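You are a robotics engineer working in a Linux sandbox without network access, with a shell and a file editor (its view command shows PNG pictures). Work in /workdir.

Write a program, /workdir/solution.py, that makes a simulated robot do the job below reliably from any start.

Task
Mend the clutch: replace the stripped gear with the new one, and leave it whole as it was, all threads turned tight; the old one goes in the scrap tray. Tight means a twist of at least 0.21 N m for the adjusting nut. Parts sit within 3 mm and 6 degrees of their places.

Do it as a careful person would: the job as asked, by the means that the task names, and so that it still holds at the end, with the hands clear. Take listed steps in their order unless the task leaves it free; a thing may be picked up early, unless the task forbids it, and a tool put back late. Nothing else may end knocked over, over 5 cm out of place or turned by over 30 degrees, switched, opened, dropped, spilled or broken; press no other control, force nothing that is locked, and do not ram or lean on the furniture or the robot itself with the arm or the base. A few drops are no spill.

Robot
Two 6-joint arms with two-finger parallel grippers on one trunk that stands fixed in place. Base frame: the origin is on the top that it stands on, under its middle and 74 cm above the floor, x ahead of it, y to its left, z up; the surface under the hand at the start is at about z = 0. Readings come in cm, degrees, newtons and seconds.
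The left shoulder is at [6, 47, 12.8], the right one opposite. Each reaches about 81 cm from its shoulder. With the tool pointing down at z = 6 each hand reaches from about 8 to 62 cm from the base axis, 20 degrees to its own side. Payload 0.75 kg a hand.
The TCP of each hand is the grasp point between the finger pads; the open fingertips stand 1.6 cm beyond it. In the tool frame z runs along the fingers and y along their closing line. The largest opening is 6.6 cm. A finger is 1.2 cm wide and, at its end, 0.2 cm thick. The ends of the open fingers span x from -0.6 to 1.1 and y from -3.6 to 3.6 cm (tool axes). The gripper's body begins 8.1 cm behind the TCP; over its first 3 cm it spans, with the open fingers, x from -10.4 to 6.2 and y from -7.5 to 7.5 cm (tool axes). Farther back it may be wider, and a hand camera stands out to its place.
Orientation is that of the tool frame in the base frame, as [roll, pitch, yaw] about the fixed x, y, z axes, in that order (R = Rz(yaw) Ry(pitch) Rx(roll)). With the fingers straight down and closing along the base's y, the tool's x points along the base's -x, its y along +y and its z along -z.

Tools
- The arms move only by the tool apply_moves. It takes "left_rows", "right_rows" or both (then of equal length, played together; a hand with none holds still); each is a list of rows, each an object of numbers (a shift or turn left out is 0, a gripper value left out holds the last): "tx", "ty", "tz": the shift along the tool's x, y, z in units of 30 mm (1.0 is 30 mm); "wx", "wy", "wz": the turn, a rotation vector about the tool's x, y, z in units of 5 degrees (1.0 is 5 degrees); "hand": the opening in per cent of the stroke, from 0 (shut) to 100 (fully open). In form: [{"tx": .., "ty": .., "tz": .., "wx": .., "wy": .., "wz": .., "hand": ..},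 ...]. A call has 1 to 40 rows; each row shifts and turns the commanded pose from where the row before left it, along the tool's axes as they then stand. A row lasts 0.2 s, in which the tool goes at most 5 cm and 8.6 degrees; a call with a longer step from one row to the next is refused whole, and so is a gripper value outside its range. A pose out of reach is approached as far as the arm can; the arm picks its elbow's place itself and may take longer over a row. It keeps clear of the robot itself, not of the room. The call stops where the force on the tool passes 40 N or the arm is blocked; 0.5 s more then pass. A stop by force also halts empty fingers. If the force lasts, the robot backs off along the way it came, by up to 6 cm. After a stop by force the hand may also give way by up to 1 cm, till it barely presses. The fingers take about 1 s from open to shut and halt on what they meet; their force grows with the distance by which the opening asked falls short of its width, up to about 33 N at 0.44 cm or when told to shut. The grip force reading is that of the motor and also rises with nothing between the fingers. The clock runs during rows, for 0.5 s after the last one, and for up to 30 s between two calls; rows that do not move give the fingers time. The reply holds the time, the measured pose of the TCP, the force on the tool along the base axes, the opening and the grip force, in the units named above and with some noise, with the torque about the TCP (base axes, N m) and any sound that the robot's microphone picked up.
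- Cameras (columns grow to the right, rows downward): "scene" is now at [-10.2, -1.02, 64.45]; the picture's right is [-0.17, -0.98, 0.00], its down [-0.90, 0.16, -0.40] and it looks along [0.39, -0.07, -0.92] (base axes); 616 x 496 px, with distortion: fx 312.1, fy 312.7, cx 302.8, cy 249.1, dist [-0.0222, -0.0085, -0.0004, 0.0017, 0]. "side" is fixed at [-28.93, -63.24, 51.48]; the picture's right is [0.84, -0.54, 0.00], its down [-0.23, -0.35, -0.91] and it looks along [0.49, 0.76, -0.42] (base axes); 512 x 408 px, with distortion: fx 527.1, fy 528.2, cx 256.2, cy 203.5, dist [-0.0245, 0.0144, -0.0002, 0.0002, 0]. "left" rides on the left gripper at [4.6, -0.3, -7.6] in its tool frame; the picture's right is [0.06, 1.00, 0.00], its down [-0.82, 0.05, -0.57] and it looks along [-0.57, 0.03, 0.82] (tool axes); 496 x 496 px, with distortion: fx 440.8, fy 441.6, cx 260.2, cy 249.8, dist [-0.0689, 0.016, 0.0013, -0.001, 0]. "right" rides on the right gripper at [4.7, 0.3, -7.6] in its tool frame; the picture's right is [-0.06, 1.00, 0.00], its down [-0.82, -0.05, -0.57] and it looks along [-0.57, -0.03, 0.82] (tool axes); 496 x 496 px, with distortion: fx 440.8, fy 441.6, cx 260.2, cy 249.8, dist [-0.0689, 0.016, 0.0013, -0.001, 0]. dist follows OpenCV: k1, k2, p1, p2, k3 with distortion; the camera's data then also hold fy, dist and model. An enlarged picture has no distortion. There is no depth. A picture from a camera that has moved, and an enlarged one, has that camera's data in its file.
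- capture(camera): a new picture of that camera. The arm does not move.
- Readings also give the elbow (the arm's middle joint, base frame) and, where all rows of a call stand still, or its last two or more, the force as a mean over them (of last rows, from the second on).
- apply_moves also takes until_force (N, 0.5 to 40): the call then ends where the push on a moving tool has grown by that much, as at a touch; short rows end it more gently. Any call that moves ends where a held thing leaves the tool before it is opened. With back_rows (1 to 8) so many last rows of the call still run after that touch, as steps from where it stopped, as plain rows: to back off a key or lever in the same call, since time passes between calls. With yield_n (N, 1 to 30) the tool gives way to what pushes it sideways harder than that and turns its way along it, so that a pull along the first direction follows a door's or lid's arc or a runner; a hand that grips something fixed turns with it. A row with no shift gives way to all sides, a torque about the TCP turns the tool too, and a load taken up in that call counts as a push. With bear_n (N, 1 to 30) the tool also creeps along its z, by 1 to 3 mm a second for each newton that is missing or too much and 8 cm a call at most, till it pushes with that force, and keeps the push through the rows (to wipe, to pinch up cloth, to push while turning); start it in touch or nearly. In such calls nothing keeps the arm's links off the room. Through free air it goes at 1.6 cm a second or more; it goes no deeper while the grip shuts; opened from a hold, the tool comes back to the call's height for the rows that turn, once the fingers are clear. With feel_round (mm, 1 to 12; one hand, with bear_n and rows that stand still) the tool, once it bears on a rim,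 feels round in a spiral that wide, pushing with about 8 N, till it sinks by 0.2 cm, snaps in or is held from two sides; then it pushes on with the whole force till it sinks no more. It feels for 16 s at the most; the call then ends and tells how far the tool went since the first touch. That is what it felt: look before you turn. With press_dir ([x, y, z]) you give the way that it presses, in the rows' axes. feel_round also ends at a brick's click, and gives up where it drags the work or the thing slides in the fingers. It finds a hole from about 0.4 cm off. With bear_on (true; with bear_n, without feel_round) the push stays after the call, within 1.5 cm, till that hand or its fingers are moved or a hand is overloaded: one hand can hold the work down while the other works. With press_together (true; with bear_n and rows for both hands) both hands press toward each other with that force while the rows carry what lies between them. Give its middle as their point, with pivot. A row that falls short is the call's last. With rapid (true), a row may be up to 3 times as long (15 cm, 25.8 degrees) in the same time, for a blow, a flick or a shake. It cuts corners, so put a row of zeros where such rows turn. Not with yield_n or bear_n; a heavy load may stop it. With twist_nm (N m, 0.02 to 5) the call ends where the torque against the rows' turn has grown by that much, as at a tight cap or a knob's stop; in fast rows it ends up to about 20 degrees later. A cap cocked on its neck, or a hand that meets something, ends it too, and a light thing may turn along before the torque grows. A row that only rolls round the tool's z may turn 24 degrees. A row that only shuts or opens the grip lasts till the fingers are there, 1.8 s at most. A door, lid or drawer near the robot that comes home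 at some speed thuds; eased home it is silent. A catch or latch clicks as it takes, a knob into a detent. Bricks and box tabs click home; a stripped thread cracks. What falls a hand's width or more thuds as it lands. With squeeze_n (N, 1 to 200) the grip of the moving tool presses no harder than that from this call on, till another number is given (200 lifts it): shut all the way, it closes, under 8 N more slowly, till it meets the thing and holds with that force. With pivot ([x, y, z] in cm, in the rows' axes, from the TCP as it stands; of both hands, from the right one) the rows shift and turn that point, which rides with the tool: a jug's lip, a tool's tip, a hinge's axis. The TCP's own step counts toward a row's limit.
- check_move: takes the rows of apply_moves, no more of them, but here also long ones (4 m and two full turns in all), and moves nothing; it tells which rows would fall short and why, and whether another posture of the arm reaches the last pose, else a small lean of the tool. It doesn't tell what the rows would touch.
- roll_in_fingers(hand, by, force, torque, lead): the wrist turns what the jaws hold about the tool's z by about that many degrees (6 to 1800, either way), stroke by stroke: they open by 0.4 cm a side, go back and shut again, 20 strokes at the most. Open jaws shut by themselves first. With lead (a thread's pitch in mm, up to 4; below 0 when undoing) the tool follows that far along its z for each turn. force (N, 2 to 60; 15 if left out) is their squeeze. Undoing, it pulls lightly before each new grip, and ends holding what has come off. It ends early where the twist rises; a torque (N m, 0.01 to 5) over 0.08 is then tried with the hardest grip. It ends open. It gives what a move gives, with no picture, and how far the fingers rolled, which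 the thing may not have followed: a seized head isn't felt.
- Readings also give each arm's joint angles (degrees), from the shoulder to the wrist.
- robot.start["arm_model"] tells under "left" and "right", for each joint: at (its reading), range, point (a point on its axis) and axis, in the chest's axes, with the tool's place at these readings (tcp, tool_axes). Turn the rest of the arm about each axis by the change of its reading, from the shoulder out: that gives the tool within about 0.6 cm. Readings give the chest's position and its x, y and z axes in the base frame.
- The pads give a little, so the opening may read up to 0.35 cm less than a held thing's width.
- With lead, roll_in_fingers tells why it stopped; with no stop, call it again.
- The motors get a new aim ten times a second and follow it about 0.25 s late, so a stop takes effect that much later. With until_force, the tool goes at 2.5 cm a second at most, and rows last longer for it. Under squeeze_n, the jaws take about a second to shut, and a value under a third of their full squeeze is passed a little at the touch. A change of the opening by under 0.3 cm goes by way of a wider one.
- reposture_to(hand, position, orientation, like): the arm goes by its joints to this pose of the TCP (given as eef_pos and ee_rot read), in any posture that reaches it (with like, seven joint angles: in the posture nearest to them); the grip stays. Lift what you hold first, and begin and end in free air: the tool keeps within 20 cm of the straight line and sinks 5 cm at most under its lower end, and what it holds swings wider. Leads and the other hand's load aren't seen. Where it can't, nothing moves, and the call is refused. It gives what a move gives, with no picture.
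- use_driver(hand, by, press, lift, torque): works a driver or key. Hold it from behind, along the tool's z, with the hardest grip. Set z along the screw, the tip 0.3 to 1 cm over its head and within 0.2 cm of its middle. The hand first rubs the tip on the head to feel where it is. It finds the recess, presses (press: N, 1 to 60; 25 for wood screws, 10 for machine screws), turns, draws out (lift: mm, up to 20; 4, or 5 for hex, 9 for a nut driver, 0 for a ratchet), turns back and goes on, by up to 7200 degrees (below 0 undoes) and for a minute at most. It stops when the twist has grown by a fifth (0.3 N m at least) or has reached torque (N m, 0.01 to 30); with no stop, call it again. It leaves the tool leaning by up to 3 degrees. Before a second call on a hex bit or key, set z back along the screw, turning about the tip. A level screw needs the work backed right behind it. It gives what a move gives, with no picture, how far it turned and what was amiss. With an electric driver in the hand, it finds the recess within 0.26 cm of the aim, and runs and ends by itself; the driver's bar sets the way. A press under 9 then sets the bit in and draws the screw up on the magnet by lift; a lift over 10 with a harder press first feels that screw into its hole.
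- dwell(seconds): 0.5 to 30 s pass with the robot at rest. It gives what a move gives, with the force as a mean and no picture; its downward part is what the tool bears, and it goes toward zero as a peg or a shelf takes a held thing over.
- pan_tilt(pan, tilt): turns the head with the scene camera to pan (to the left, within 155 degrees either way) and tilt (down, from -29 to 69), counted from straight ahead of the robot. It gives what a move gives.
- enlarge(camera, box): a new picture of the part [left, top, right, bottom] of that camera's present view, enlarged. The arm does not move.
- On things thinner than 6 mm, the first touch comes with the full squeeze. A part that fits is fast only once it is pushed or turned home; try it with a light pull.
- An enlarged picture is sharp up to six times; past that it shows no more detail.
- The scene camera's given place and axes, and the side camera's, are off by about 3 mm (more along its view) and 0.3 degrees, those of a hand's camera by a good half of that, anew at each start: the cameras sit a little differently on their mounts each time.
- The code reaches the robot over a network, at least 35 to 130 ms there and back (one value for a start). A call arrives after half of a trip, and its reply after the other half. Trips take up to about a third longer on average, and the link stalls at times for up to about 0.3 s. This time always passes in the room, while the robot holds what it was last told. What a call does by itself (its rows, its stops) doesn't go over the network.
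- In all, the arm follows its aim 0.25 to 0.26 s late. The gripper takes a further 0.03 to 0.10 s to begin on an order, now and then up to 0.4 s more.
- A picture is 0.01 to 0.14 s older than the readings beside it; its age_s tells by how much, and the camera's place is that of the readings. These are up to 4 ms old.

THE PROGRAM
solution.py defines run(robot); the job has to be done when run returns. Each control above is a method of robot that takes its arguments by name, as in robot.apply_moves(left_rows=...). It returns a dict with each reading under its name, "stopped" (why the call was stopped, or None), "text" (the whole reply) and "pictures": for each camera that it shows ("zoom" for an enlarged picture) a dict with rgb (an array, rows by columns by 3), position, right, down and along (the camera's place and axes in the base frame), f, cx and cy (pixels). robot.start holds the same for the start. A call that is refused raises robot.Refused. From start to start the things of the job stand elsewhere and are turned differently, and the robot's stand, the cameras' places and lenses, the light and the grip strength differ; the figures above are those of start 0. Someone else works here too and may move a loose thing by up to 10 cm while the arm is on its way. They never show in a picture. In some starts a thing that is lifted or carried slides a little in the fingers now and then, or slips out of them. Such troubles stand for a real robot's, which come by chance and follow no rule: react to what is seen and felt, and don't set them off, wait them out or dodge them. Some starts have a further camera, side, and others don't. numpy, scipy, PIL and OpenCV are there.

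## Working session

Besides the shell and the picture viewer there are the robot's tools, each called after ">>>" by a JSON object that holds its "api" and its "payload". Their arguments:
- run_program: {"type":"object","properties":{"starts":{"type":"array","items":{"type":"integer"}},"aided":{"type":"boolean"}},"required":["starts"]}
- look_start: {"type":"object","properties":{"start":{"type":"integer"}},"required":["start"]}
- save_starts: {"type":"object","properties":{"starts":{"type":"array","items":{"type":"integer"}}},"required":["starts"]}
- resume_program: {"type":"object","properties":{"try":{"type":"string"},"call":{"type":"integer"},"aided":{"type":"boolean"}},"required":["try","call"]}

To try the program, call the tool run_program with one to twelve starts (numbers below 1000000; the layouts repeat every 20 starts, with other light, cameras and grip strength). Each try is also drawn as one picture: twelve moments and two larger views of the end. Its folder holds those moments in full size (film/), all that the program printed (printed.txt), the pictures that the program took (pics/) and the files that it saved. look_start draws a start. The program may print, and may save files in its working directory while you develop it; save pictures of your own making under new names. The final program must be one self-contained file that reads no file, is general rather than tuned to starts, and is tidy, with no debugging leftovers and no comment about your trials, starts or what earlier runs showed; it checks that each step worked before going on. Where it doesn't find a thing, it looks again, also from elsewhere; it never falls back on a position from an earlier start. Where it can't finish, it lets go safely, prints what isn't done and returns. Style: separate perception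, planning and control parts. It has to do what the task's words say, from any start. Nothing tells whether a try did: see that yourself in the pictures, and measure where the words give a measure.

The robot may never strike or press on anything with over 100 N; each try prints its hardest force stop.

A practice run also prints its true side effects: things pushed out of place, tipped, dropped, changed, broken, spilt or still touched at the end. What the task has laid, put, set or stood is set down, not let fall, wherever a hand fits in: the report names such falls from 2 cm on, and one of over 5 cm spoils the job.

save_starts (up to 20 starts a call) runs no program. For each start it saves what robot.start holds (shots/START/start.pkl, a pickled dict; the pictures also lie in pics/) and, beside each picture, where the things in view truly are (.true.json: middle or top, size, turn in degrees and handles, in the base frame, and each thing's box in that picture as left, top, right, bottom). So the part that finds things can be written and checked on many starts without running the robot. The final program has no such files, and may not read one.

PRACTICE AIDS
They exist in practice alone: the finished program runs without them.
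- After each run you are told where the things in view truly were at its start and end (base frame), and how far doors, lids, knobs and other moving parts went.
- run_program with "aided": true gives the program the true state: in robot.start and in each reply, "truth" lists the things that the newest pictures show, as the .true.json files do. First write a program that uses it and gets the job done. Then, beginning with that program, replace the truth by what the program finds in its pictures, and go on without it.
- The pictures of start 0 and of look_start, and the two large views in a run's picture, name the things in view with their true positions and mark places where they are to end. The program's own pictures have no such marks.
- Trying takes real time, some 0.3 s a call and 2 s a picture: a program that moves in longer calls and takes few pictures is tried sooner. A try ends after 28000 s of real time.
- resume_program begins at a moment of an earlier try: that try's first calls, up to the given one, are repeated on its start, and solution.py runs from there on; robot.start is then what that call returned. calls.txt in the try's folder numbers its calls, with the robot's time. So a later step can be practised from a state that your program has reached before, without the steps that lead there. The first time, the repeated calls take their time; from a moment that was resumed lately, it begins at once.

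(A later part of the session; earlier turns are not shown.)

```bash
cd /workdir && sed -n 1,620p solution.py
```

```text
"""Mend the slipper clutch: swap the stripped gear for the new one.

Units are cm, degrees, newtons and seconds.  The file has five parts: geometry,
perception (what the pictures show), control (how the arms move), planning
(where things go and how they are taken) and the job itself.
"""
from collections import namedtuple
from dataclasses import dataclass

import cv2
import numpy as np
from scipy.ndimage import map_coordinates
from scipy.spatial.transform import Rotation

# =============================================================================
# Geometry
# =============================================================================

UP = np.array([0.0, 0.0, 1.0])


def unit(v):
    v = np.asarray(v, float)
    return v / np.maximum(np.linalg.norm(v, axis=-1, keepdims=True), 1e-9)


def length(v):
    return float(np.linalg.norm(v))


def turn(vector):
    """Rotation matrix of a rotation vector."""
    return cv2.Rodrigues(np.radians(np.asarray(vector, float)))[0]


def turn_of(matrix):
    """Rotation vector of a rotation matrix."""
    return Rotation.from_matrix(matrix).as_rotvec(degrees=True)


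def angle_between(a, b):
    return float(np.degrees(np.arccos(np.clip(unit(a) @ unit(b), -1, 1))))


def swing(a, b):
    """The smallest rotation that takes direction a to direction b."""
    return turn(unit(np.cross(a, b)) * angle_between(a, b))


def pointing_down(yaw):
    """Tool axes with the fingers down; at yaw 0 the hand camera looks ahead."""
    return turn(UP * yaw) @ np.diag([-1.0, 1.0, -1.0])


class Pose(namedtuple("Pose", "p R")):
    """A frame: its origin p and its axes, the columns of R."""

    def __matmul__(self, other):
        return Pose(self.p + self.R @ other.p, self.R @ other.R)

    def inverse(self):
        return Pose(-self.R.T @ self.p, self.R.T)

    def apply(self, points):
        return np.asarray(points, float) @ self.R.T + self.p

    def shifted(self, offset):
        return Pose(self.p + offset, self.R)

    def backed(self, distance):
        return self.shifted(-self.axis * distance)

    def toward(self, other, share):
        return Pose(self.p + (other.p - self.p) * share,
                    turn(turn_of(other.R @ self.R.T) * share) @ self.R)

    def angle_to(self, other):
        return length(turn_of(other.R @ self.R.T))

    @property
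    def axis(self):
        return self.R[:, 2]


def upright(position, yaw=0.0):
    return Pose(np.asarray(position, float), turn(UP * yaw))


def level_grid(middle, reach, cell):
    """Points of a level rectangle that reaches that far in x and y from its middle."""
    x, y = (np.arange(-half, half + cell / 2, cell) for half in reach)
    return np.stack(np.meshgrid(x, y, [0.0], indexing="ij"), -1)[:, :, 0] + middle


class Chain:
    """Kinematics of one arm, as its motors read it."""

    JOINTS = [0, 1, 3, 4, 5, 6]

    def __init__(self, start, side):
        model = start["arm_model"][side]
        chest = np.array(start["chest position"], float)
        self.zero = np.array(model["at"])[self.JOINTS]
        self.limits = np.array(model["range"])[self.JOINTS]
        self.points = np.array(model["point"])[self.JOINTS] + chest
        self.axes = unit(np.array(model["axis"])[self.JOINTS])
        self.tool = Pose(np.array(model["tcp"]) + chest,
                         turn(turn_of(np.array(model["tool_axes"]).T)))

    def _frames(self, q):
        moved, axes, points = Pose(np.zeros(3), np.eye(3)), [], []
        for axis, point, angle in zip(self.axes, self.points, q - self.zero):
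            axes.append(moved.R @ axis)
            points.append(moved.apply(point))
            R = turn(axis * angle)
            moved = moved @ Pose(point - R @ point, R)
        return moved @ self.tool, np.array(axes), np.array(points)

    def forward(self, q):
        return self._frames(q)[0]

    def inverse(self, goal, seed):
        """Joint angles near seed that reach goal, or None."""
        q = np.array(seed, float)
        for _ in range(40):
            pose, axes, points = self._frames(q)
            error = np.r_[goal.p - pose.p, turn_of(goal.R @ pose.R.T)]
            if np.abs(error).max() < 1e-3:
                return q
            jacobian = np.vstack([np.radians(np.cross(axes, pose.p - points)).T, axes.T])
            step = np.linalg.lstsq(jacobian, error, rcond=1e-4)[0]
            q += step * min(1.0, 20.0 / np.abs(step).max())
        return None

    def nearest(self, pose, rough):
        """Rough joint angles, made to fit the pose exactly if they can be."""
        q = self.inverse(pose, rough)
        return rough if q is None else q

    def within_limits(self, q, margin=0.0):
        return bool(np.all((q > self.limits[:, 0] + margin) & (q < self.limits[:, 1] - margin)))


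# =============================================================================
# Perception
# =============================================================================

def white_balance(picture):
    """Gains that take out a camera's colour cast, judged by the wall and the leaflet."""
    rgb = cv2.blur(np.asarray(picture["rgb"], np.float32), (5, 5))[::4, ::4].reshape(-1, 3)
    rgb = rgb[rgb.max(1) < 250]
    white = np.median(np.log1p(rgb[rgb[:, 2] >= np.percentile(rgb[:, 2], 85)]), 0)
    return np.exp(white.mean() - white)


class View:
    """A picture and the place it was taken from."""

    def __init__(self, picture, gains=1):
        self.rgb = np.asarray(picture["rgb"], np.float32) * gains
        axes = np.array([picture["right"], picture["down"], picture["along"]], float).T
        self.pose = Pose(np.array(picture["position"], float), turn(turn_of(axes)))
        self.focal = np.array([picture["f"], picture.get("fy", picture["f"])], float)
        self.middle = np.array([picture["cx"], picture["cy"]], float) - 0.5
        self.dist = np.array(picture.get("dist", np.zeros(5)), float)
        self.size = np.array(self.rgb.shape[1::-1])
        self._blurred = {}
        self.smooth = self.blurred(0.7)

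    def blurred(self, blur):
        blur = round(float(blur), 1)
        if blur not in self._blurred:
            self._blurred[blur] = cv2.GaussianBlur(self.rgb, (0, 0), blur)
        return self._blurred[blur]

    def _distort(self, xy):
        k1, k2, p1, p2, k3 = self.dist
        x, y = xy[..., 0], xy[..., 1]
        r2 = np.minimum(x * x + y * y, 2.5)
        gain = 1 + r2 * (k1 + r2 * (k2 + r2 * k3))
        return np.stack([x * gain + 2 * p1 * x * y + p2 * (r2 + 2 * x * x),
                         y * gain + 2 * p2 * x * y + p1 * (r2 + 2 * y * y)], -1)

    def project(self, points, pose=None):
        pose = pose or self.pose
        local = (np.asarray(points, float) - pose.p) @ pose.R
        xy = local[..., :2] / np.maximum(local[..., 2:], 0.5)
        return self._distort(xy) * self.focal + self.middle

    def rays(self, pixels):
        seen = (np.asarray(pixels, float) - self.middle) / self.focal
        xy = seen.copy()
        for _ in range(8):
            xy += seen - self._distort(xy)
        return unit(np.concatenate([xy, np.ones_like(xy[..., :1])], -1) @ self.pose.R.T)

    def at_height(self, pixels, z):
        """Where the pixels' rays meet the level plane at height z."""
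        rays = self.rays(pixels)
        return self.pose.p + rays * (z - self.pose.p[2]) / np.minimum(rays[..., 2:], -1e-3)

    def scale(self, point):
        """Pixels per cm at a point."""
        return self.focal[0] / max((point - self.pose.p) @ self.pose.axis, 0.5)

    def shows(self, pixels, margin=2):
        return np.all((pixels > margin) & (pixels < self.size - 1 - margin), -1)


def sample(image, pixels):
    """Interpolated values of an image at pixels (column, row)."""
    where = [pixels[..., 1], pixels[..., 0]]
    if image.ndim == 2:
        return map_coordinates(image, where, order=1, mode="nearest")
    return np.stack([sample(image[..., k], pixels) for k in range(image.shape[2])], -1)


def edge_profiles(image, pixels, normals, reach):
    """Offsets along the normals, and the image's slope at each of them."""
    offsets = np.arange(-reach, reach + 0.01, 0.5)
    steps = np.r_[-reach - 1, -reach - 0.5, offsets, offsets[-1] + 0.5, offsets[-1] + 1]
    values = sample(image, pixels[:, None] + normals[:, None] * steps[:, None])
    return offsets, (values[:, 4:] - values[:, :-4]) / 2


def strongest(offsets, slopes):
    """Place and strength of the highest peak in each profile."""
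    inner = slopes[:, 1:-1]
    peaks = np.where((inner >= slopes[:, :-2]) & (inner >= slopes[:, 2:]), inner, 0)
    best = peaks.argmax(1)
    a, b, c = (slopes[np.arange(len(best)), best + k] for k in range(3))
    between = np.clip((c - a) / np.maximum(2 * (2 * b - a - c), 1e-9), -1, 1)
    return offsets[best + 1] + 0.5 * between, peaks.max(1)


def normals_of(pixels, ahead):
    """Unit normals, to the left in the picture, of an outline running toward ahead."""
    along = unit(ahead - pixels)
    return np.stack([along[..., 1], -along[..., 0]], -1)


def solve(residuals, x, prior_mean, prior_info, rounds=4):
    """Robust least squares with a Gaussian prior; gives the fit and its information."""
    x = np.array(x, float)
    info = prior_info
    for _ in range(rounds):
        r = residuals(x)
        jacobian = np.stack([(residuals(x + 1e-3 * e) - r) / 1e-3 for e in np.eye(len(x))], 1)
        step = np.zeros(len(x))
        for _ in range(4):
            left = r + jacobian @ step
            spread = max(1.5, 1.5 * np.median(np.abs(left))) if len(left) else 1.0
            weighted = jacobian.T / (1 + (left / spread) ** 2)
            info = weighted @ jacobian + prior_info
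            step = -np.linalg.solve(info, weighted @ r + prior_info @ (x - prior_mean))
        x += step
        if np.abs(step).max() < 0.02:
            break
    return x, info


# ---- colours, and the large things on the table -----------------------------

# Colours as (middle, half range) of ln(R/G), ln(G/B) and ln(G).
RED = np.array([[1.19, 0.16, 4.2], [0.75, 0.4, 2.0]])
REDDISH = np.array([[1.04, 0.11, 4.5], [0.95, 0.35, 2.0]])
YELLOW = np.array([[0.1, 1.3, 4.9], [0.16, 0.7, 1.5]])
BRASS = np.array([[0.21, 1.2, 5.0], [0.2, 0.65, 1.0]])
BROWN = np.array([[0.39, 0.37, 4.55], [0.14, 0.25, 1.4]])
GREY = np.array([[-0.01, -0.02, 5.1], [0.11, 0.14, 0.8]])
WHITE = np.array([[-0.01, -0.01, 5.4], [0.1, 0.13, 0.7]])
CHARCOAL = np.array([[0.0, 0.0, 3.9], [0.18, 0.22, 1.05]])
BLACK = np.array([[-0.01, -0.01, 3.6], [0.2, 0.25, 1.1]])
BLUE = np.array([[-0.31, -0.22, 4.8], [0.24, 0.19, 1.0]])


def likeness(rgb, colour):
    """From 0 to 1: how well these pixels match a colour."""
    r, g, b = np.moveaxis(np.log(rgb + 12), -1, 0)
    apart = sum(((value - middle) / half) ** 2
                for value, middle, half in zip((r - g, g - b, g), *colour))
    return 1 / (1 + apart * apart * apart)


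# A rectangle on the table: its sides, the height at which its outline shows, how far it may
# be turned, its colour, and the contrast with its surroundings at which it counts as found.
Slab = namedtuple("Slab", "name sides z turned colour contrast")
STAND = Slab("gearbox stand", np.array([10.0, 15.0]), 1.0, 90, BLUE, 0.35)
BOARD = Slab("peg board", np.array([18.0, 18.0]), 0.8, 45, WHITE, 0.62)
TRAY = Slab("scrap tray", np.array([11.0, 13.0]), 2.4, 90, RED, 0.55)
LEAFLET = Slab("leaflet's lower edge", np.array([6.0, 43.0]), 0.0, 30, WHITE, 0.25)


def find_slab(view, slab, cell=0.25):
    """The pose of a slab on the table, or None.  What is black may hide part of it."""
    grid = level_grid([24, 0, slab.z], (30, 45), cell)
    pixels = view.project(grid)
    rgb = sample(view.smooth, pixels)
    known = (view.shows(pixels) * (1 - likeness(rgb, BLACK))).astype(np.float32)
    layers = np.dstack([known * likeness(rgb, slab.colour), known]).astype(np.float32)
    reach = int(length(slab.sides / 2 + 1.5) / cell)
    offsets = np.moveaxis(np.mgrid[-reach:reach + 1, -reach:reach + 1], 0, -1) * cell

    def share(mask):
        sums = cv2.filter2D(layers, -1, mask / mask.sum(), borderType=cv2.BORDER_CONSTANT)
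        unknown = np.maximum(0.55 - sums[..., 1], 0)
        return (sums[..., 0] + unknown / 2) / (sums[..., 1] + unknown)

    def best_at(yaw):
        beyond = (np.abs(offsets @ turn(UP * yaw)[:2, :2]) - slab.sides / 2).max(-1)
        inside = np.clip(0.5 - beyond / cell, 0, 1)
        contrast = share(inside * (1 + (beyond > -1.5))) - share((1 - inside) * (beyond < 1.5))
        return contrast.max(), yaw, contrast.argmax()

    _, rough, _ = max(map(best_at, range(-slab.turned, slab.turned, 5)))
    contrast, yaw, index = max(map(best_at, range(rough - 3, rough + 4)))
    middle = grid.reshape(-1, 3)[index] * [1, 1, 0]
    return upright(middle, yaw) if contrast > slab.contrast else None


# ---- the stand and the fingers: the marks to calibrate the arms on ----------

STAND_SCREWS = np.array([[x, y, 1.52] for x in (-4.0, 4.0) for y in (-6.5, 6.5)])
SCREW_RADIUS = 0.29
SHAFT_TOP = 12.2
NUT_TOP = 12.5


def circle(count):
    angles = (np.arange(count) + 0.5) * 2 * np.pi / count
    return np.stack([np.cos(angles), np.sin(angles), 0 * angles], 1)


def fit_spot(view, image, centre, radius, pixel):
    """Middle of a round level mark that is darker in image than its ground, or None."""
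    rim = view.project(centre + radius * circle(32)) - view.project(centre)
    reach, normals = np.linalg.norm(rim, axis=1), unit(rim)
    design = np.c_[normals, reach]
    pixel, size = np.array(pixel, float), 1.0
    shares = np.linspace(0.6, 1.45, 35)
    for _ in range(4):
        values = sample(image, pixel + rim[:, None] * (shares * size)[:, None])
        slope = np.maximum(np.gradient(values, axis=1), 0) ** 2 + 1e-12
        found = (slope @ shares) / slope.sum(1) * size * reach
        x, _ = solve(lambda x: (design @ x - found) / 0.2, [0, 0, size],
                     np.array([0, 0, 1.0]), np.diag([0.1, 0.1, 10.0]), rounds=1)
        pixel, size = pixel + x[:2], x[2]
    rise = values[:, -4:].mean(1) - values[:, :4].mean(1)
    scatter = np.percentile(np.abs(design @ x - found), 85)
    clear = np.percentile(rise, 10) > max(6.0, 0.3 * np.median(rise))
    if clear and 0.8 < size < 1.25 and scatter < 0.3 + 0.05 * reach.mean() \
            and view.shows(pixel, 1.5 * reach.max()):
        return pixel
    return None


def spot_response(image, radius):
    """How much darker than all of its surroundings a spot of that radius is."""
    core = cv2.GaussianBlur(image, (0, 0), 0.45 * radius)
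    ground = cv2.GaussianBlur(image, (0, 0), 0.25 * radius)
    around = [np.roll(ground, np.rint(1.7 * radius * d[:2]).astype(int), (0, 1)) for d in circle(8)]
    return np.min(around, 0) - core


def peak_near(response, pixel, reach):
    low = np.clip(np.rint(pixel - reach).astype(int), 0, np.array(response.shape[::-1]) - 1)
    high = np.maximum(np.rint(pixel + reach).astype(int) + 1, low + 1)
    window = response[low[1]:high[1], low[0]:high[0]]
    return low + np.array(np.unravel_index(window.argmax(), window.shape)[::-1], float)


def see_screws(view, stand, shift=(0.0, 0.0), sweep=0):
    """(point, pixel) pairs of the stand's corner screws, sought within sweep pixels."""
    image = view.smooth[..., 2] - view.smooth[..., 0]
    points = stand.apply(STAND_SCREWS)
    pixels = view.project(points) + shift
    response = spot_response(image, SCREW_RADIUS * view.scale(stand.p))
    if sweep:
        near = cv2.dilate(np.maximum(response, 0), np.ones((17, 17), np.uint8))
        steps = np.mgrid[-sweep:sweep + 1:2, -sweep:sweep + 1:2].reshape(2, -1).T
        votes = sample(near, pixels + steps[:, None]).sum(1)
        pixels = pixels + steps[votes > 0.98 * votes.max()].mean(0) if votes.max() > 0 else pixels
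    marks = [(point, fit_spot(view, image, point, SCREW_RADIUS, peak_near(response, pixel, 11)))
             for point, pixel in zip(points, pixels) if view.shows(pixel)]
    return [mark for mark in marks if mark[1] is not None]


def see_stand(view, stand):
    """Where the stand is now, judged by its screws; or None."""
    def moved(x):
        return stand @ upright([x[0], x[1], 0], x[2])

    for sweep, least in ((0, 2), (40, 3)):
        marks = see_screws(view, stand, sweep=sweep)
        if len(marks) < least:
            continue
        points, pixels = map(np.array, zip(*marks))
        points = stand.inverse().apply(points)

        def residuals(x):
            return (view.project(moved(x).apply(points)) - pixels).ravel()

        x, _ = solve(residuals, np.zeros(3), np.zeros(3), np.eye(3) * 1e-3)
        if np.abs(residuals(x)).max() < 2.0:
            return moved(x)
    return None


def see_nut_bore(view, stand, reach):
    """The (point, pixel) pair of the bore of the nut on the shaft, as a list of one or none."""
    top = stand.p + UP * NUT_TOP
    radius = 0.42 * view.scale(top)
    image = view.smooth[..., 0] - view.smooth[..., 1]
    pixel = peak_near(spot_response(image, radius), view.project(top), reach)
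    pixel = fit_spot(view, image, top, 0.42, pixel)
    return [] if pixel is None else [(top, pixel)]


TIP_Z = 1.57
TIP = np.array([0.3, 0.0, TIP_Z])


def finger_outline(width):
    """Points on the edges of both fingertips, in tool axes, and points just ahead of them."""
    y = width / 2 - 0.016
    edges = [([0.79, y + 0.23, TIP_Z], [0.181, 0.51, -1], np.linspace(0.15, 1.5, 10), -1),
             ([0.79, y, TIP_Z], [-0.977, 0, 0], np.linspace(0.2, 0.8, 8), 1),
             ([-0.187, y, TIP_Z], [-0.368, 0.104, -1], np.linspace(0.15, 2.0, 10), 1)]
    points, ahead = [], []
    for side in (-1, 1):
        for origin, way, spans, sense in edges:
            points.append((origin + np.outer(spans, way)) * [1, side, 1])
            ahead.append((origin + np.outer(spans - 0.01 * sense * side, way)) * [1, side, 1])
    return np.vstack(points), np.vstack(ahead)


def see_mount_offset(view, mount, width):
    """How far a hand camera sits from its given place, judged by the open fingers; or None."""
    points, ahead = finger_outline(width)
    grey = view.smooth.mean(2)
    offset = np.zeros(3)
    for reach in (26, 8, 3):
        pixels = view.project(points - offset, mount)
        normals = normals_of(pixels, view.project(ahead - offset, mount))
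        found, strength = strongest(*edge_profiles(grey, pixels, normals, reach))
        goal = (pixels * normals).sum(1) + found

        def residuals(x):
            return ((view.project(points - x, mount) * normals).sum(1) - goal)[strength > 6] / 0.4

        offset, _ = solve(residuals, offset, np.zeros(3), np.eye(3) / 0.3 ** 2)
    return offset if np.sum(np.abs(residuals(offset)) < 2.5) > 0.7 * len(points) else None


# ---- the round parts --------------------------------------------------------

# A circular edge of a part: its radius and height; the way (radial, axial) that leads off
# the face beside it; that face's colour and width; whether the colour ends at the edge; the
# arc that can be seen (0 faces the camera); its weight in a fit; and how rough it is.
Edge = namedtuple("Edge", "radius z way colour width ends arc weight rough", defaults=[0.0])
OUTWARD, INWARD, OVER, UNDER, NO_EDGE = (1, 0), (-1, 0), (0.9, 0.4), (0.8, -0.6), (0, 0)
ROUND, NEAR, FAR = (0, 360), (-55, 55), (75, 285)
PROBES = np.array([[-2.5], [-1], [1], [2.5]])

# Where a part is pinched: how wide it is there, and how far that is from its foot.
Grip = namedtuple("Grip", "width z")


@dataclass(frozen=True, eq=False)
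class Part:
    """A part of the clutch.  Its frame is at its foot, with z along its bore."""

    name: str
    radius: float
    height: float
    grip: Grip
    edges: tuple
    overturned_grip: Grip = None    # these two where it matters which way up it is
    overturned_edges: tuple = ()
    colour: np.ndarray = None       # these two where it can come to rest on its side
    rims: tuple = ()

    def middle(self, pose):
        return pose.apply(UP * self.height / 2)

    def lowest(self, pose):
        """The height of the part's lowest point."""
        depth = abs(pose.axis[2]) * self.height / 2 + length(pose.axis[:2]) * self.radius
        return self.middle(pose)[2] - depth

    def highest(self, pose):
        return 2 * self.middle(pose)[2] - self.lowest(pose)

    def overturned(self, pose):
        return pose @ Pose(UP * self.height, np.diag([1.0, -1.0, -1.0]))

    def facing(self, pose, way):
        """The same pose; but if both ends are alike, the one that points that way is the top."""
        return self.overturned(pose) if pose.axis @ way < 0 and not self.overturned_grip else pose

    def grip_at(self, pose):
        return self.overturned_grip if self.overturned_grip and pose.axis[2] < -0.5 else self.grip


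def gear(name, colour, teeth_weight):
    return Part(name, 2.9, 1.4, Grip(5.8, 0.65), (
        Edge(0.63, 1.4, OUTWARD, BRASS, 0.16, True, ROUND, 1.0),
        Edge(0.65, 1.4, INWARD, colour, 1.0, True, ROUND, 0.5),
        Edge(1.93, 1.4, OUTWARD, colour, 1.0, False, (-100, 100), 0.5),
        Edge(2.71, 1.14, OUTWARD, colour, 0.7, False, ROUND, teeth_weight)))


OLD_GEAR = gear("stripped gear", CHARCOAL, 0.6)
NEW_GEAR = gear("new gear", WHITE, 2.0)
DISC = Part(
    "friction disc", 2.3, 0.5, Grip(4.6, 0.35),
    (Edge(2.28, 0.5, OUTWARD, BROWN, 1.6, True, ROUND, 2.0),
     Edge(0.5, 0.5, INWARD, BROWN, 1.6, False, ROUND, 1.0)))
PLATE = Part(
    "pressure plate", 2.3, 1.2, Grip(2.8, 0.85),
    (Edge(2.3, 0.32, OUTWARD, GREY, 0.6, False, ROUND, 1.5),
     Edge(1.05, 1.2, OUTWARD, GREY, 0.6, False, ROUND, 1.0),
     Edge(0.44, 1.2, INWARD, GREY, 0.6, False, ROUND, 1.0)),
    Grip(4.6, 0.2),
    (Edge(2.28, 1.2, OUTWARD, GREY, 1.6, False, ROUND, 2.0),
     Edge(1.2, 1.2, NO_EDGE, GREY, 1.6, False, ROUND, 1.3),
     Edge(0.46, 1.2, INWARD, GREY, 1.6, False, ROUND, 1.5)))
SPRING = Part(
    "spring", 0.75, 2.0, Grip(1.5, 0.9),
    (Edge(0.74, 2.0, OVER, YELLOW, 0.24, True, FAR, 1.5),
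     Edge(0.75, 0.06, UNDER, YELLOW, 0.24, True, NEAR, 1.0),
     Edge(0.52, 2.0, INWARD, YELLOW, 0.24, False, ROUND, 0.7)),
    colour=YELLOW, rims=((0.73, 0.0), (0.73, 2.0)))
NUT = Part(
    "adjusting nut", 1.4, 1.4, Grip(2.8, 0.7),
    (Edge(1.345, 1.4, OUTWARD, RED, 0.8, False, ROUND, 2.0, 0.025),
     Edge(1.36, 0.3, UNDER, REDDISH, 0.4, True, NEAR, 0.7, 0.02),
     Edge(0.44, 1.4, INWARD, RED, 0.8, False, ROUND, 1.5)),
    Grip(2.8, 0.85),
    (Edge(1.345, 1.1, OUTWARD, RED, 0.5, False, ROUND, 1.7, 0.025),
     Edge(1.36, 0.0, UNDER, REDDISH, 0.4, True, NEAR, 0.7, 0.02),
     Edge(0.85, 1.4, OUTWARD, RED, 0.4, False, NEAR, 0.3),
     Edge(0.44, 1.4, INWARD, RED, 0.4, False, ROUND, 1.5)),
    colour=RED, rims=((0.8, 0.0), (1.37, 0.3), (1.37, 1.4)))


def project_part(view, points, places, axes):
    """Pixels of a round part's points, for many poses; its x axis is turned to the camera."""
    sideways = unit(np.cross(axes, view.pose.p - places))
    frames = np.stack([np.cross(sideways, axes), sideways, axes + 0 * places], 1)
    return view.project(places[:, None] + points @ frames).astype(np.float32)


def match_edges(view, part, places, axes, blur, count=41):
    """How well the part explains the picture at each of these places, with these axes.

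    The right colours alone score 1; sharp edges in the right places add about as much.
    """
    edges = part.edges
    if np.sum(axes * (view.pose.p - places)) < 0:
        edges, places, axes = part.overturned_edges or edges, places + axes * part.height, -axes
    image = view.blurred(blur)
    gap = 1.1 * blur / view.scale(places.mean(0))
    total = 0.0
    for edge in edges:
        angles = np.radians(np.linspace(*edge.arc, count, endpoint=edge.arc != ROUND))
        steps = np.maximum(gap * PROBES + edge.rough * np.sign(PROBES), -edge.width / 2)
        radii, z = edge.radius + steps * edge.way[0], edge.z + steps * edge.way[1]
        probes = np.stack([radii * np.cos(angles), radii * np.sin(angles), z + 0 * angles], -1)
        pixels = project_part(view, probes.reshape(-1, 3), places, axes)
        face, on, off, beyond = np.split(cv2.remap(image, pixels, None, cv2.INTER_LINEAR), 4, 1)
        contrast = np.log1p(((on - off) ** 2).sum(-1) / 80)
        worth = 1 + 2 * contrast / (3 + contrast)
        if not edge.way[1]:
            worth -= 0.15 * np.log1p((np.gradient(face, axis=1) ** 2).sum(-1) / 80)
        if edge.ends:
            worth *= 1 - 0.5 * likeness(beyond, edge.colour)
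        shown = view.shows(pixels[:, -count:])
        total += edge.weight * (shown * likeness(face, edge.colour) * worth).mean(1)
    return total / sum(edge.weight for edge in edges)


def match_outline(view, part, places, axes, blur, count=41):
    """From 0 to 4: how well the part's colour ends just at its outline."""
    rims = np.vstack([radius * circle(24) + z * UP for radius, z in part.rims])
    pixels = project_part(view, rims, places, axes)
    middle, ways = pixels.mean(1, keepdims=True), circle(count)[:, :2]
    extent = ((pixels - middle) @ ways.T).max(1, keepdims=True)
    reach = (extent / np.maximum(ways @ ways.T, 1e-3)).min(-1, keepdims=True)
    gap = max(blur, 0.05 * view.scale(places.mean(0)))
    probes = np.hstack([middle + ways * (reach + gap * step) for step in PROBES])
    rgb = cv2.remap(view.blurred(blur), probes.astype(np.float32), None, cv2.INTER_LINEAR)
    within, without = np.split(likeness(rgb, part.colour), 2, 1)
    return 4 * (within - without).mean(1)


Fit = namedtuple("Fit", "score pose")


def fit_part(view, part, guess, shift, tilt, match=match_edges):
    """The best pose near a guess that may be off by about this shift (3) and tilt (2)."""
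    random = np.random.default_rng(0)
    spread = np.r_[shift, np.radians(tilt)] + 1e-3

    def poses(x):
        axes = unit(guess.axis + x[:, 3:] @ guess.R[:, :2].T)
        return guess.apply(x[:, :3]) + (guess.axis - axes) * 0.8 * part.height, axes

    mean, cov = np.zeros(5), np.diag(spread ** 2)
    widest = max(np.clip(0.5 * shift[1], 0.03, 0.15) * view.scale(guess.p), 1.0)
    for number, blur in enumerate(np.r_[np.geomspace(widest, 1.0, 9), [1.0] * 3]):
        x = random.multivariate_normal(mean, cov, 200 if number else 700)
        scores = match(view, part, *poses(x), blur) - 0.003 * ((x / spread) ** 2).sum(1)
        best = x[np.argsort(-scores)[:20]]
        step = best.mean(0) - mean
        mean, cov = mean + step, 1.3 * np.cov(best.T) + 0.5 * np.outer(step, step)
    place, axis = poses(mean[None])
    return Fit(float(match(view, part, place, axis, 1.0, 97)[0]),
               Pose(place[0], swing(guess.axis, axis[0]) @ guess.R))
```

```bash
cd /workdir && sed -n 620,1180p solution.py
```

```text
def best_of(fits):
    return max(fits, key=lambda fit: fit.score)


def refine(view, part, guess):
    """The best pose near a guess, whose height and tilt are given up only on clear evidence."""
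    if part.rims and abs(guess.axis[2]) < 0.1:
        return fit_part(view, part, guess, (0, 0.15, 0.15), (0, 4), match_outline)
    doubt = 0.18 if part is OLD_GEAR else 0.08
    spreads = ((0.15, 0.01, 0), (0.15, 0.2, 3), (0.4, 0.4, 12))
    fits = [fit_part(view, part, guess, (shift, shift, rise), (tilt, tilt))
            for shift, rise, tilt in spreads]
    return best_of(Fit(score - doubt * rank, pose) for rank, (score, pose) in enumerate(fits))


def accepted(fit):
    return fit.pose if fit.score > 1.15 else None


def see_part(view, part, guess):
    """The part's pose near a guess, or None."""
    return accepted(refine(view, part, guess))


def spot_part(view, part, places, match=match_edges):
    """The likeliest of these places for the part to stand at."""
    places = places[view.shows(view.project(places), 5)]
    if not len(places):
        return Fit(0.0, None)
    blur = max(0.1 * view.scale(places.mean(0)), 1.0)
    scores = np.concatenate([match(view, part, some, UP, blur, 19)
                             for some in np.array_split(places, len(places) // 3000 + 1)])
    return fit_part(view, part, upright(places[scores.argmax()]), (0.2, 0.2, 0), (0, 0), match)


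def spot_loose(view, part, places):
    """Like spot_part, for a part that may lie in any way."""
    return spot_part(view, part, places, match_outline if part.rims else match_edges)


def fit_on_side(view, part, standing):
    """The best pose for the part lying on its side, about where it would be seen standing."""
    middle = view.at_height(view.project(part.middle(standing)), standing.p[2] + part.radius)
    guesses = (Pose(middle, turn(UP * yaw) @ turn([0, 90, 0])).backed(part.height / 2)
               for yaw in range(0, 360, 30))
    fits = [fit_part(view, part, guess, (0, 0.3, 0.3), (0, 12), match_outline) for guess in guesses]
    return max(fits, key=lambda fit: fit.score + 0.5 * fit_part(
        view, part, fit.pose, (0, 0.02, 0.02), (0, 0.5)).score)


def see_loose(view, part, places):
    """How the part lies at one of these places: flat, leaning, on its side or overturned."""
    rough = spot_part(view, part, places)
    doubtful = part.rims and rough.score < 1.6
    if doubtful:
        rough = spot_loose(view, part, places)
    if rough.score < 0.4:
        return None
    if doubtful:
        on_side = fit_on_side(view, part, rough.pose)
        if on_side.score > rough.score:
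            return accepted(on_side)
    fits = [refine(view, part, rough.pose)]
    if part.overturned_edges:
        fits.append(refine(view, part, part.overturned(rough.pose)))
    if best_of(fits).score < 1.55 and part is not OLD_GEAR:
        raised = view.at_height(view.project(rough.pose.p), rough.pose.p[2] + 0.3 * part.radius)
        guesses = [Pose(raised, turn(22 * way)) for way in circle(6)]
        guesses += [part.overturned(guess) for guess in guesses if part.overturned_edges]
        score, pose = best_of(fit_part(view, part, guess, (0.3, 0.3, 0.4), (9, 9))
                              for guess in guesses)
        fits.append(Fit(score - 0.12, pose))
    return accepted(best_of(fits))


def see_on_shaft(view, part, seat):
    """The part's pose on its seat or, on clear evidence, higher up the shaft; or None."""
    places = seat + np.outer(np.arange(0, max(SHAFT_TOP - seat[2], 0) + 0.1, 0.1), UP)
    fits = [refine(view, part, upright(seat))]
    likeliest = spot_part(view, part, places).pose
    if likeliest and likeliest.p[2] > seat[2] + 0.35:
        score, pose = refine(view, part, likeliest)
        fits.append(Fit(score - 0.12, pose))
    return accepted(best_of(fits)) or see_loose(view, part, places)


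# =============================================================================
# Control
# =============================================================================

class Trouble(Exception):
    """A step that could not be done."""


class Setback(Trouble):
    """A step that went wrong but can be begun again."""


class Calibration:
    """Kalman filter for the gap between where an arm reads and where it is.

    Its state: six joint offsets, a shift of the arm's foot, and the shift and
    turn of the hand camera on its mount.
    """

    SPREAD = np.r_[[2.0, 1.0, 1.0, 4.0, 1.5, 2.0], [0.9, 0.7, 0.3], [0.2] * 3, [0.15] * 3]
    DRIFT = np.r_[[0.02, 0.03, 0.03, 0.08, 0.06, 0.1], [0.01] * 3, [0.0] * 6]

    def __init__(self, chain, mount):
        self.chain, self.given_mount = chain, mount
        self.reset()

    def reset(self):
        self.x = np.zeros(15)
        self.cov = np.diag(self.SPREAD ** 2)

    def tool(self, q, x=None):
        x = self.x if x is None else x
        return self.chain.forward(q + x[:6]).shifted(x[6:9])

    def mount(self, x=None):
        x = self.x if x is None else x
        return Pose(self.given_mount.p + x[9:12], turn(x[12:]) @ self.given_mount.R)

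    def joints(self, tool, seed):
        q = self.chain.inverse(tool.shifted(-self.x[6:9]), seed + self.x[:6])
        return None if q is None else q - self.x[:6]

    def set_mount_offset(self, offset):
        self.x[9:12] = offset
        self.cov[9:12], self.cov[:, 9:12] = 0, 0
        self.cov[9:12, 9:12] = np.eye(3) * 0.01 ** 2

    def update(self, view, marks):
        """Take in (point, pixel) marks seen by the hand camera; False if they don't fit."""
        points, pixels = map(np.array, zip(*marks))
        prior = np.linalg.inv(self.cov + np.diag(self.DRIFT ** 2))

        def residuals(x):
            camera = self.tool(view.q, x) @ self.mount(x)
            return (view.project(points, camera) - pixels).ravel() / 0.25

        x, info = solve(residuals, self.x, self.x, prior, rounds=8)
        if np.abs(residuals(x)).max() > 5 or (x - self.x) @ prior @ (x - self.x) > 60:
            return False
        self.x, self.cov = x, np.linalg.inv(info)
        return True


OPEN_WIDTH = 6.6
EMPTY_WIDTH = 0.8
TRAVEL_HEIGHT = 16.0


def rows_through(poses):
    """The rows that lead the tool from the first of these poses through the others."""
    steps = [before.inverse() @ after for before, after in zip(poses, poses[1:])]
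    return [dict(zip(("tx", "ty", "tz", "wx", "wy", "wz"),
                     np.r_[step.p / 3, turn_of(step.R) / 5].tolist())) for step in steps]


class Arm:
    """One arm, moved in true coordinates.

    Friction lets each joint trail its aim by anything within a band.  The arm
    learns the edges of these bands and aims that much beyond where it wants to be.
    """

    WIDEST_BAND = np.array([0.8, 3.3, 1.6, 0.9, 0.8, 0.9])
    SPARE_RANGE = np.array([2, 2, 28, 2, 2, 2])

    def __init__(self, robot, side):
        self.robot, self.side = robot, side
        self.chain = Chain(robot.start, side)
        self._read(robot.start)
        self.aim, self.home = self.q.copy(), self.q.copy()
        self.shoulder = self.chain.points[0]
        self.inward = -np.sign(self.shoulder[1])
        self.holding = False
        self.band = np.array([[-0.15, -1.8, -0.55, -0.1, -0.2, -0.15],
                              [0.15, 0.4, 0.3, 0.1, 0.2, 0.15]])
        self.roll_sense = np.sign(self.chain.axes[5] @ self.chain.tool.axis)
        self.gains = white_balance(robot.start["pictures"][side])
        camera = View(robot.start["pictures"][side]).pose
        self.cal = Calibration(self.chain, self.chain.forward(self.q).inverse() @ camera)

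    def _read(self, reply):
        def value(name):
            return reply[f"{self.side}_{name}"]

        angles = np.array(value("joint angles"), float)[Chain.JOINTS]
        axes = Rotation.from_euler("xyz", value("ee_rot"), degrees=True).as_matrix()
        self.q = self.chain.nearest(Pose(np.array(value("eef_pos"), float), axes), angles)
        self.width, self.torque = value("width"), np.array(value("torque"))

    @property
    def pose(self):
        return self.cal.tool(self.q)

    def look(self):
        view = View(self.robot.capture(camera=self.side)["pictures"][self.side], self.gains)
        view.q = self.q = self.chain.nearest(view.pose @ self.cal.given_mount.inverse(), self.q)
        self.place_view(view)
        return view

    def place_view(self, view):
        view.pose = self.cal.tool(view.q) @ self.cal.mount()

    def _send(self, rows, **options):
        reply = self.robot.apply_moves(**{f"{self.side}_rows": rows}, **options)
        self._read(reply)
        return reply["stopped"]

    def _play(self, aims):
        """Lead the aim through these joint angles."""
        poses = [self.chain.forward(self.aim)]
        for goal in map(self.chain.forward, aims):
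            start = poses[-1]
            count = int(max(length(goal.p - start.p) / 4.8, start.angle_to(goal) / 8.3)) + 1
            poses += [start.toward(goal, (k + 1) / count) for k in range(count)]
        rows = rows_through(poses)
        for k in range(0, len(rows), 40):
            stopped = self._send(rows[k:k + 40])
            if stopped:
                break
        self.aim = self.q.copy() if stopped else aims[-1]
        if self.holding and self.width < EMPTY_WIDTH:
            raise Setback("it slipped out of the fingers")
        if stopped:
            raise Setback(stopped.split(";")[0])

    def posture(self, goal):
        """Joint angles that reach the goal with some room to spare, or None."""
        q = self.cal.joints(goal, self.home)
        if q is not None:
            q[5] = (q[5] + 180) % 360 - 180
        return q if q is not None and self.chain.within_limits(q, self.SPARE_RANGE) else None

    def stretched(self, pose, pivot):
        """The pose, leaning outward about the pivot if the arm is too short otherwise."""
        hinge = unit(np.cross(pivot - self.shoulder, UP))
        for lean in range(0, 21, 4):
            leaning = Pose(pivot, turn(hinge * lean)) @ pose.shifted(-pivot)
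            if self.posture(leaning) is not None:
                break
        return leaning

    def trace(self, goals, step):
        """Joint angles along straight legs through the goals; None where they are out of reach."""
        path, seed, start = [], self.q, self.pose
        for goal in goals:
            reach = length(goal.p - start.p)
            count = int(max(reach / step, start.angle_to(goal) / 7)) + 1
            shares = np.arange(1.0, count + 1)
            if reach / count > 0.6:
                shares = np.r_[0.3, shares[:-1], count - 0.4, count - 0.1, count]
            for share in shares / count:
                q = self.cal.joints(start.toward(goal, share), seed)
                path.append(q if q is not None and self.chain.within_limits(q) else None)
                seed = seed if path[-1] is None else q
            start = goal
        return path

    def _follow(self, path, free):
        """Lead the joints along a path, and learn the bands from the miss.

        Unless the way is free, only an overshoot of the shoulder tells anything.
        """
        aims, way, last, band = [], np.zeros(6), self.q, self.band
        for q in path:
            moves = np.abs(q - last) > 0.03
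            way, last = np.where(moves, np.sign(q - last), way), np.where(moves, q, last)
            aims.append(q + np.select([way < 0, way > 0], band, band.mean(0)))
        self._play(aims + [aims[-1]] * 2 + [path[-1] + band.mean(0)])
        short = 0.4 * np.clip(path[-1] - self.q, -1, 1)
        if not free:
            short *= (short * way < 0) * np.eye(6)[1]
        band = band + short * np.where([way <= 0, way >= 0], 1.0, 0.3)
        width = np.clip(band[1] - band[0], 0.1, self.WIDEST_BAND)
        self.band = band.mean(0) + np.outer([-0.5, 0.5], width)

    def glide(self, *goals, step=2.2, free=True):
        """Move through the goals in one go."""
        path = self.trace(goals, step)
        if path[-1] is None:
            raise Setback(f"the {self.side} hand cannot reach {np.round(goals[-1].p)}")
        self._follow([q for q in path if q is not None], free)

    def nudge(self, shift, point=TIP, free=True):
        """Shift a point of the tool a little: by the light wrist joints, and the shoulder."""
        joints = np.eye(6)[[1, 3, 4]]
        here = self.pose.apply(point)
        effects = [self.cal.tool(self.q + joint).apply(point) - here for joint in joints]
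        change = np.linalg.solve(np.stack(effects, 1), shift) @ joints
        count = int(length(shift) / 0.25) + 1
        self._follow(self.q + np.outer(np.arange(1, count + 1) / count, change), free)

    def route(self, goal):
        """Waypoints to the goal: unless it is close by, over the top of all on the table."""
        start = self.pose
        if length((goal.p - start.p)[:2]) < 2.5 and start.angle_to(goal) < 20:
            return [goal]
        tops = [pose.shifted(UP * max(TRAVEL_HEIGHT - pose.p[2], 0)) for pose in (start, goal)]
        tops = [self.stretched(top, top.p) for top in tops]
        end = self.posture(goal)
        halfway = self.cal.tool(self.q if end is None else (self.q + end) / 2)
        return [tops[0], Pose((tops[0].p + tops[1].p) / 2, halfway.R), tops[1], goal]

    def reaches(self, goal):
        """Whether the tool can travel to the goal and have room there beside the robot's body."""
        path = [None] if self.posture(goal) is None else self.trace(self.route(goal), 5.0)
        if any(q is None for q in path):
            return False
        poses = [self.chain.forward(q) for q in [self.aim] + path[::-5][::-1]]
        poses += [poses[-1].shifted(offset) for offset in 0.8 * circle(4)]
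        reply = self.robot.check_move(**{f"{self.side}_rows": rows_through(poses)})
        return "fall short" not in reply["text"]

    def travel(self, goal):
        self.glide(*self.route(goal))

    def rest(self):
        self.travel(Pose(np.array([34.0, -44.0 * self.inward, 24.0]), pointing_down(0)))

    def settle(self, goal, across, along, point=TIP, free=True, tries=12):
        """Correct until a point of the tool is where the goal has it, sideways and in height.

        The longer that takes, the less is asked for.  Where the tool may touch something, only
        a little extra push is added.  Gives the remaining miss.
        """
        extra = np.zeros(3)
        for slack in np.linspace(1, 2, tries):
            miss = goal.apply(point) - self.pose.apply(point)
            if length(miss[:2]) > 0.3 or abs(miss[2]) > 0.6 or self.pose.angle_to(goal) > 1.6:
                self.glide(goal.shifted(extra), step=1.0, free=free)
            elif length(miss[:2]) > across * slack or abs(miss[2]) > along * slack:
                self.nudge((miss + extra) * [1, 1, abs(miss[2]) > along], point, free)
            else:
                break
            extra[2] = 0 if free else np.clip(extra[2] + 0.4 * (goal.p - self.pose.p)[2], -0.3, 0.3)
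        return goal.apply(point) - self.pose.apply(point)

    def roll(self, by, rate=20.0, **options):
        """Turn about the tool's own axis; positive is clockwise as seen from the wrist."""
        count, wrist = int(abs(by) / rate) + 1, self.q[5]
        stopped = self._send([{"wz": float(by / count / 5)}] * count, **options)
        self.aim[5] += self.q[5] - wrist if stopped else by * self.roll_sense
        return stopped

    def roll_room(self):
        """How far the wrist can still turn clockwise."""
        return np.max((self.chain.limits[5] - self.q[5]) * self.roll_sense)

    def wait(self):
        self._send([{}] * 4)

    def twist(self):
        """The torque with which the held thing resists a clockwise turn, friction included."""
        readings = []
        for _ in range(2):
            readings.append(-self.torque @ self.pose.axis)
            self.wait()
        return np.mean(readings + [-self.torque @ self.pose.axis])

    def open(self, width=OPEN_WIDTH):
        self.holding = False
        self._send([{"hand": float(np.clip(100 * width / OPEN_WIDTH, 0, 100))}])

    def shut(self, width):
        """Close the fingers on something of about this width."""
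        self._send([{"hand": 0.0}, {}, {}], squeeze_n=200.0)
        if not -0.65 < self.width - width < 0.25:
            raise Setback(f"the fingers closed to {self.width} cm")


# =============================================================================
# Planning
# =============================================================================

HUB_TOP = 6.0
OFF_SHAFT = SHAFT_TOP + 0.6
TRAY_FLOOR = 0.4
ROOM_BEHIND = 37.0          # how far the hands may go beyond the stand


def outside(excess):
    """Signed distance from a box, given how far points lie beyond each of its faces."""
    return np.linalg.norm(np.maximum(excess, 0), axis=-1) + np.minimum(excess.max(-1), 0)


class Prism(namedtuple("Prism", "pose half rounding top")):
    """A solid whose footprint is a rectangle, widened all round by rounding."""

    def gap(self, points):
        local = (points - self.pose.p) @ self.pose.R[:, :2]
        return outside(np.abs(local) - self.half) - self.rounding

    def distance(self, points):
        return outside(np.stack([self.gap(points), points[..., 2] - self.top], -1))


def post(place, radius, top):
    return Prism(upright(place), np.zeros(2), radius, top)


# The mast with its foot, and the feet of the two arms.
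ROBOT_BODY = [post([-1, 0, 0], 3.5, 60.0), post([0, 0, 0], 5.5, 9.0),
              post([4, 47, 0], 12.0, 15.0), post([4, -47, 0], 12.0, 15.0)]


class Site:
    """What is known of the things on the table."""

    def __init__(self, stand, tray, board, leaflet):
        self.stand, self.tray, self.board, self.leaflet = stand, tray, board, leaflet
        self.stack = [OLD_GEAR, DISC, PLATE, SPRING, NUT]
        self.loose = {}

    def seat(self, part):
        """The part's place on the shaft."""
        below = self.stack[:self.stack.index(part)] if part in self.stack else self.stack
        return self.stand.p + UP * (HUB_TOP + sum(other.height for other in below))

    def on_axis(self, pose):
        return length((pose.p - self.stand.p)[:2]) < 0.6

    def way_off(self, pose):
        """The shift that takes a part at this pose off the shaft, if it is on it."""
        return UP * (OFF_SHAFT - pose.p[2]) * self.on_axis(pose)

    def by_shaft(self, part):
        """Whether the part was last on the shaft or near it."""
        near = part in self.loose and length((self.loose[part].p - self.stand.p)[:2]) < 5
        return near or part in self.stack

    def record(self, part, pose):
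        """Note that the part is on the shaft or loose at this pose or, with None, in a hand."""
        if part in self.stack:
            self.stack.remove(part)
        self.loose.pop(part, None)
        if pose and self.on_axis(pose):
            self.stack.append(part)
        elif pose:
            self.loose[part] = pose

    def tray_floor(self):
        return Prism(self.tray, TRAY.sides / 2, 0, TRAY_FLOOR)

    def pegs(self):
        return [post(self.board.apply([x, y, 0]), 1.1, 1.7)
                for x in (-4.2, 4.5) for y in (-4.6, 4.3) if self.board]

    def supports(self):
        found = [Prism(self.stand, STAND.sides / 2, 0, 1.4), self.tray_floor()] + self.pegs()
        return found + [Prism(self.board, BOARD.sides / 2, 0, BOARD.z)] * bool(self.board)

    def obstacles(self, part):
        """All that the hand must keep off while it deals with this part."""
        behind = Prism(upright([self.stand.p[0] + ROOM_BEHIND + 50, 0, 0]), [50, 200], 0, 100)
        gearbox = Prism(self.stand @ upright([0, -1.2, 0]), [0.7, 1.7], 1.8, HUB_TOP)
        found = ROBOT_BODY + [behind, gearbox, post(self.stand.p, 0.4, SHAFT_TOP)]
        found += [post(self.stand.p, other.radius, self.seat(other)[2] + other.height)
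                  for other in self.stack if other is not part]
        found += [post(other.middle(pose), other.radius, other.highest(pose))
                  for other, pose in self.loose.items() if other is not part]
        for way in ([1, 0], [-1, 0], [0, 1], [0, -1]):
            wall = self.tray @ upright(np.r_[way * (TRAY.sides / 2 - 0.3), 0])
            found.append(Prism(wall, (1 - np.abs(way)) * (TRAY.sides / 2 - 0.3), 0.3, 2.8))
        if self.leaflet:
            sheet = self.leaflet @ Pose(np.array([-3.2, 0, 0]), turn([0, 30, 0]))
            found.append(Prism(sheet @ upright([15, 0, 0]), [15, 22], 0, 26.5))
        return found

    def on_ground(self, points):
        """The points, raised or lowered onto whatever bears a part there."""
        tops = [support.top * (support.gap(points) < 0) for support in self.supports()]
        return np.concatenate([points[..., :2], np.max(tops, 0)[..., None]], -1)

    def plausible(self, part, places):
        """Rules out what only looks like the part: the red tray, a steel peg or a drawing."""
        lookalikes = {NUT: [self.tray_floor()], PLATE: self.pegs()}.get(part, [])
        fine = places[..., 2] > -0.1
        for thing in lookalikes:
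            fine &= thing.gap(places) > 0.9
        if self.leaflet:
            ahead, aside, _ = self.leaflet.inverse().apply(places).T
            fine &= (ahead < -2.5) | (np.abs(aside) > 23 + 0.5 * ahead)
        return fine

    def places_near(self, part, middle, reach):
        """Places at which a loose part might lie."""
        places = self.on_ground(level_grid(middle, (reach, reach), 0.25).reshape(-1, 3))
        return places[self.plausible(part, places)]

    def in_tray(self, pose):
        offset = np.abs(self.tray.inverse().apply(pose.p))
        return bool(np.all(offset < np.r_[TRAY.sides / 2 - 2.5, 1.2]))

    def free_spots(self, part, shoulders, wanted):
        """Level places with the wanted room, near the stand but not the robot; the best first."""
        spots = self.on_ground(level_grid([24, 0, 0], (16, 38), 0.5).reshape(-1, 3))
        gaps = [np.abs(support.gap(spots)) for support in self.supports()]
        gaps += [solid.gap(spots) - 1.5 for solid in self.obstacles(part) + [self.tray_floor()]]
        room = np.min(gaps, 0) - max(part.radius, 1.5)
        worth = 20 * np.minimum(room, wanted) - np.linalg.norm(spots - self.stand.p, axis=1)
        for centre, near, far in [(np.zeros(3), 18, 60)] + [(point, 29, 52) for point in shoulders]:
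            reach = np.linalg.norm((spots - centre)[:, :2], axis=1)
            worth -= 4 * np.abs(reach - np.clip(reach, near, far))
        for _ in range(6):
            best = spots[worth.argmax()]
            worth[np.linalg.norm(spots - best, axis=1) < 4] = -np.inf
            yield best


def gripper_points(width):
    """Points on the gripper, in tool axes."""
    def block(x, y, z):
        spans = [np.linspace(low, high, int(abs(high - low) / 0.9) + 2) for low, high in (x, y)]
        return np.stack(np.meshgrid(*spans, z), -1).reshape(-1, 3)

    def section(up):
        faces = width / 2 + np.array([0.1 * up, 0.25 + 0.5 * min(up, 6)])
        return block((-0.2 - 0.48 * up, 0.8 + 0.23 * up), faces, [TIP_Z - up])

    finger = np.vstack([section(up) for up in (0, 0.7, 1.5, 2.5, 3.5, 5, 6.5)])
    return np.vstack([finger, finger * [1, -1, 1],
                      block((-2.2, 2.2), (-7.6, 7.6), [-7.3, -10]),
                      block((3.6, 6.6), (-1.5, 1.5), [-7.2, -10]),
                      block((-11.9, -4), (-2, 2), [-10, -14.4]),
                      block((-3.5, 3.5), (-3.5, 3.5), [-13, -17, -21])])


def opening_for(width):
    return min(width + 1.4, OPEN_WIDTH)


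def choose(arm, site, part, width, options, lift=0.0):
    """Of (cost, tool pose) options, the cheapest that is clear and in reach, also when lifted."""
    points = gripper_points(opening_for(width))
    wanted = np.clip(0.25 * (TIP_Z - points[:, 2]), 0, 1.5)
    solids = site.supports() + site.obstacles(part)
    ranked = []
    for cost, tool in options:
        swept = np.stack([tool.backed(distance).apply(points) for distance in (0, 3)])
        room = np.min([solid.distance(swept) for solid in solids] + [swept[..., 2]], (0, 1))
        if np.all(room > 0.5 * wanted - 0.45):
            ranked.append((cost + 4 * max((wanted - room).max(), 0.1), tool))
    ranked.sort(key=lambda pair: pair[0])
    return next((tool for _, tool in ranked
                 if arm.posture(tool.shifted(lift)) is not None and arm.reaches(tool)), None)


YAWS = range(-180, 180, 15)


def plan_roles(left, right, site):
    """The arm that is to work over the shaft, and the one that is to serve the tray."""
    over_shaft = Pose(site.stand.p + UP * (TRAVEL_HEIGHT + 1), pointing_down(0))
    fitter = right if left.posture(over_shaft) is None else left
```

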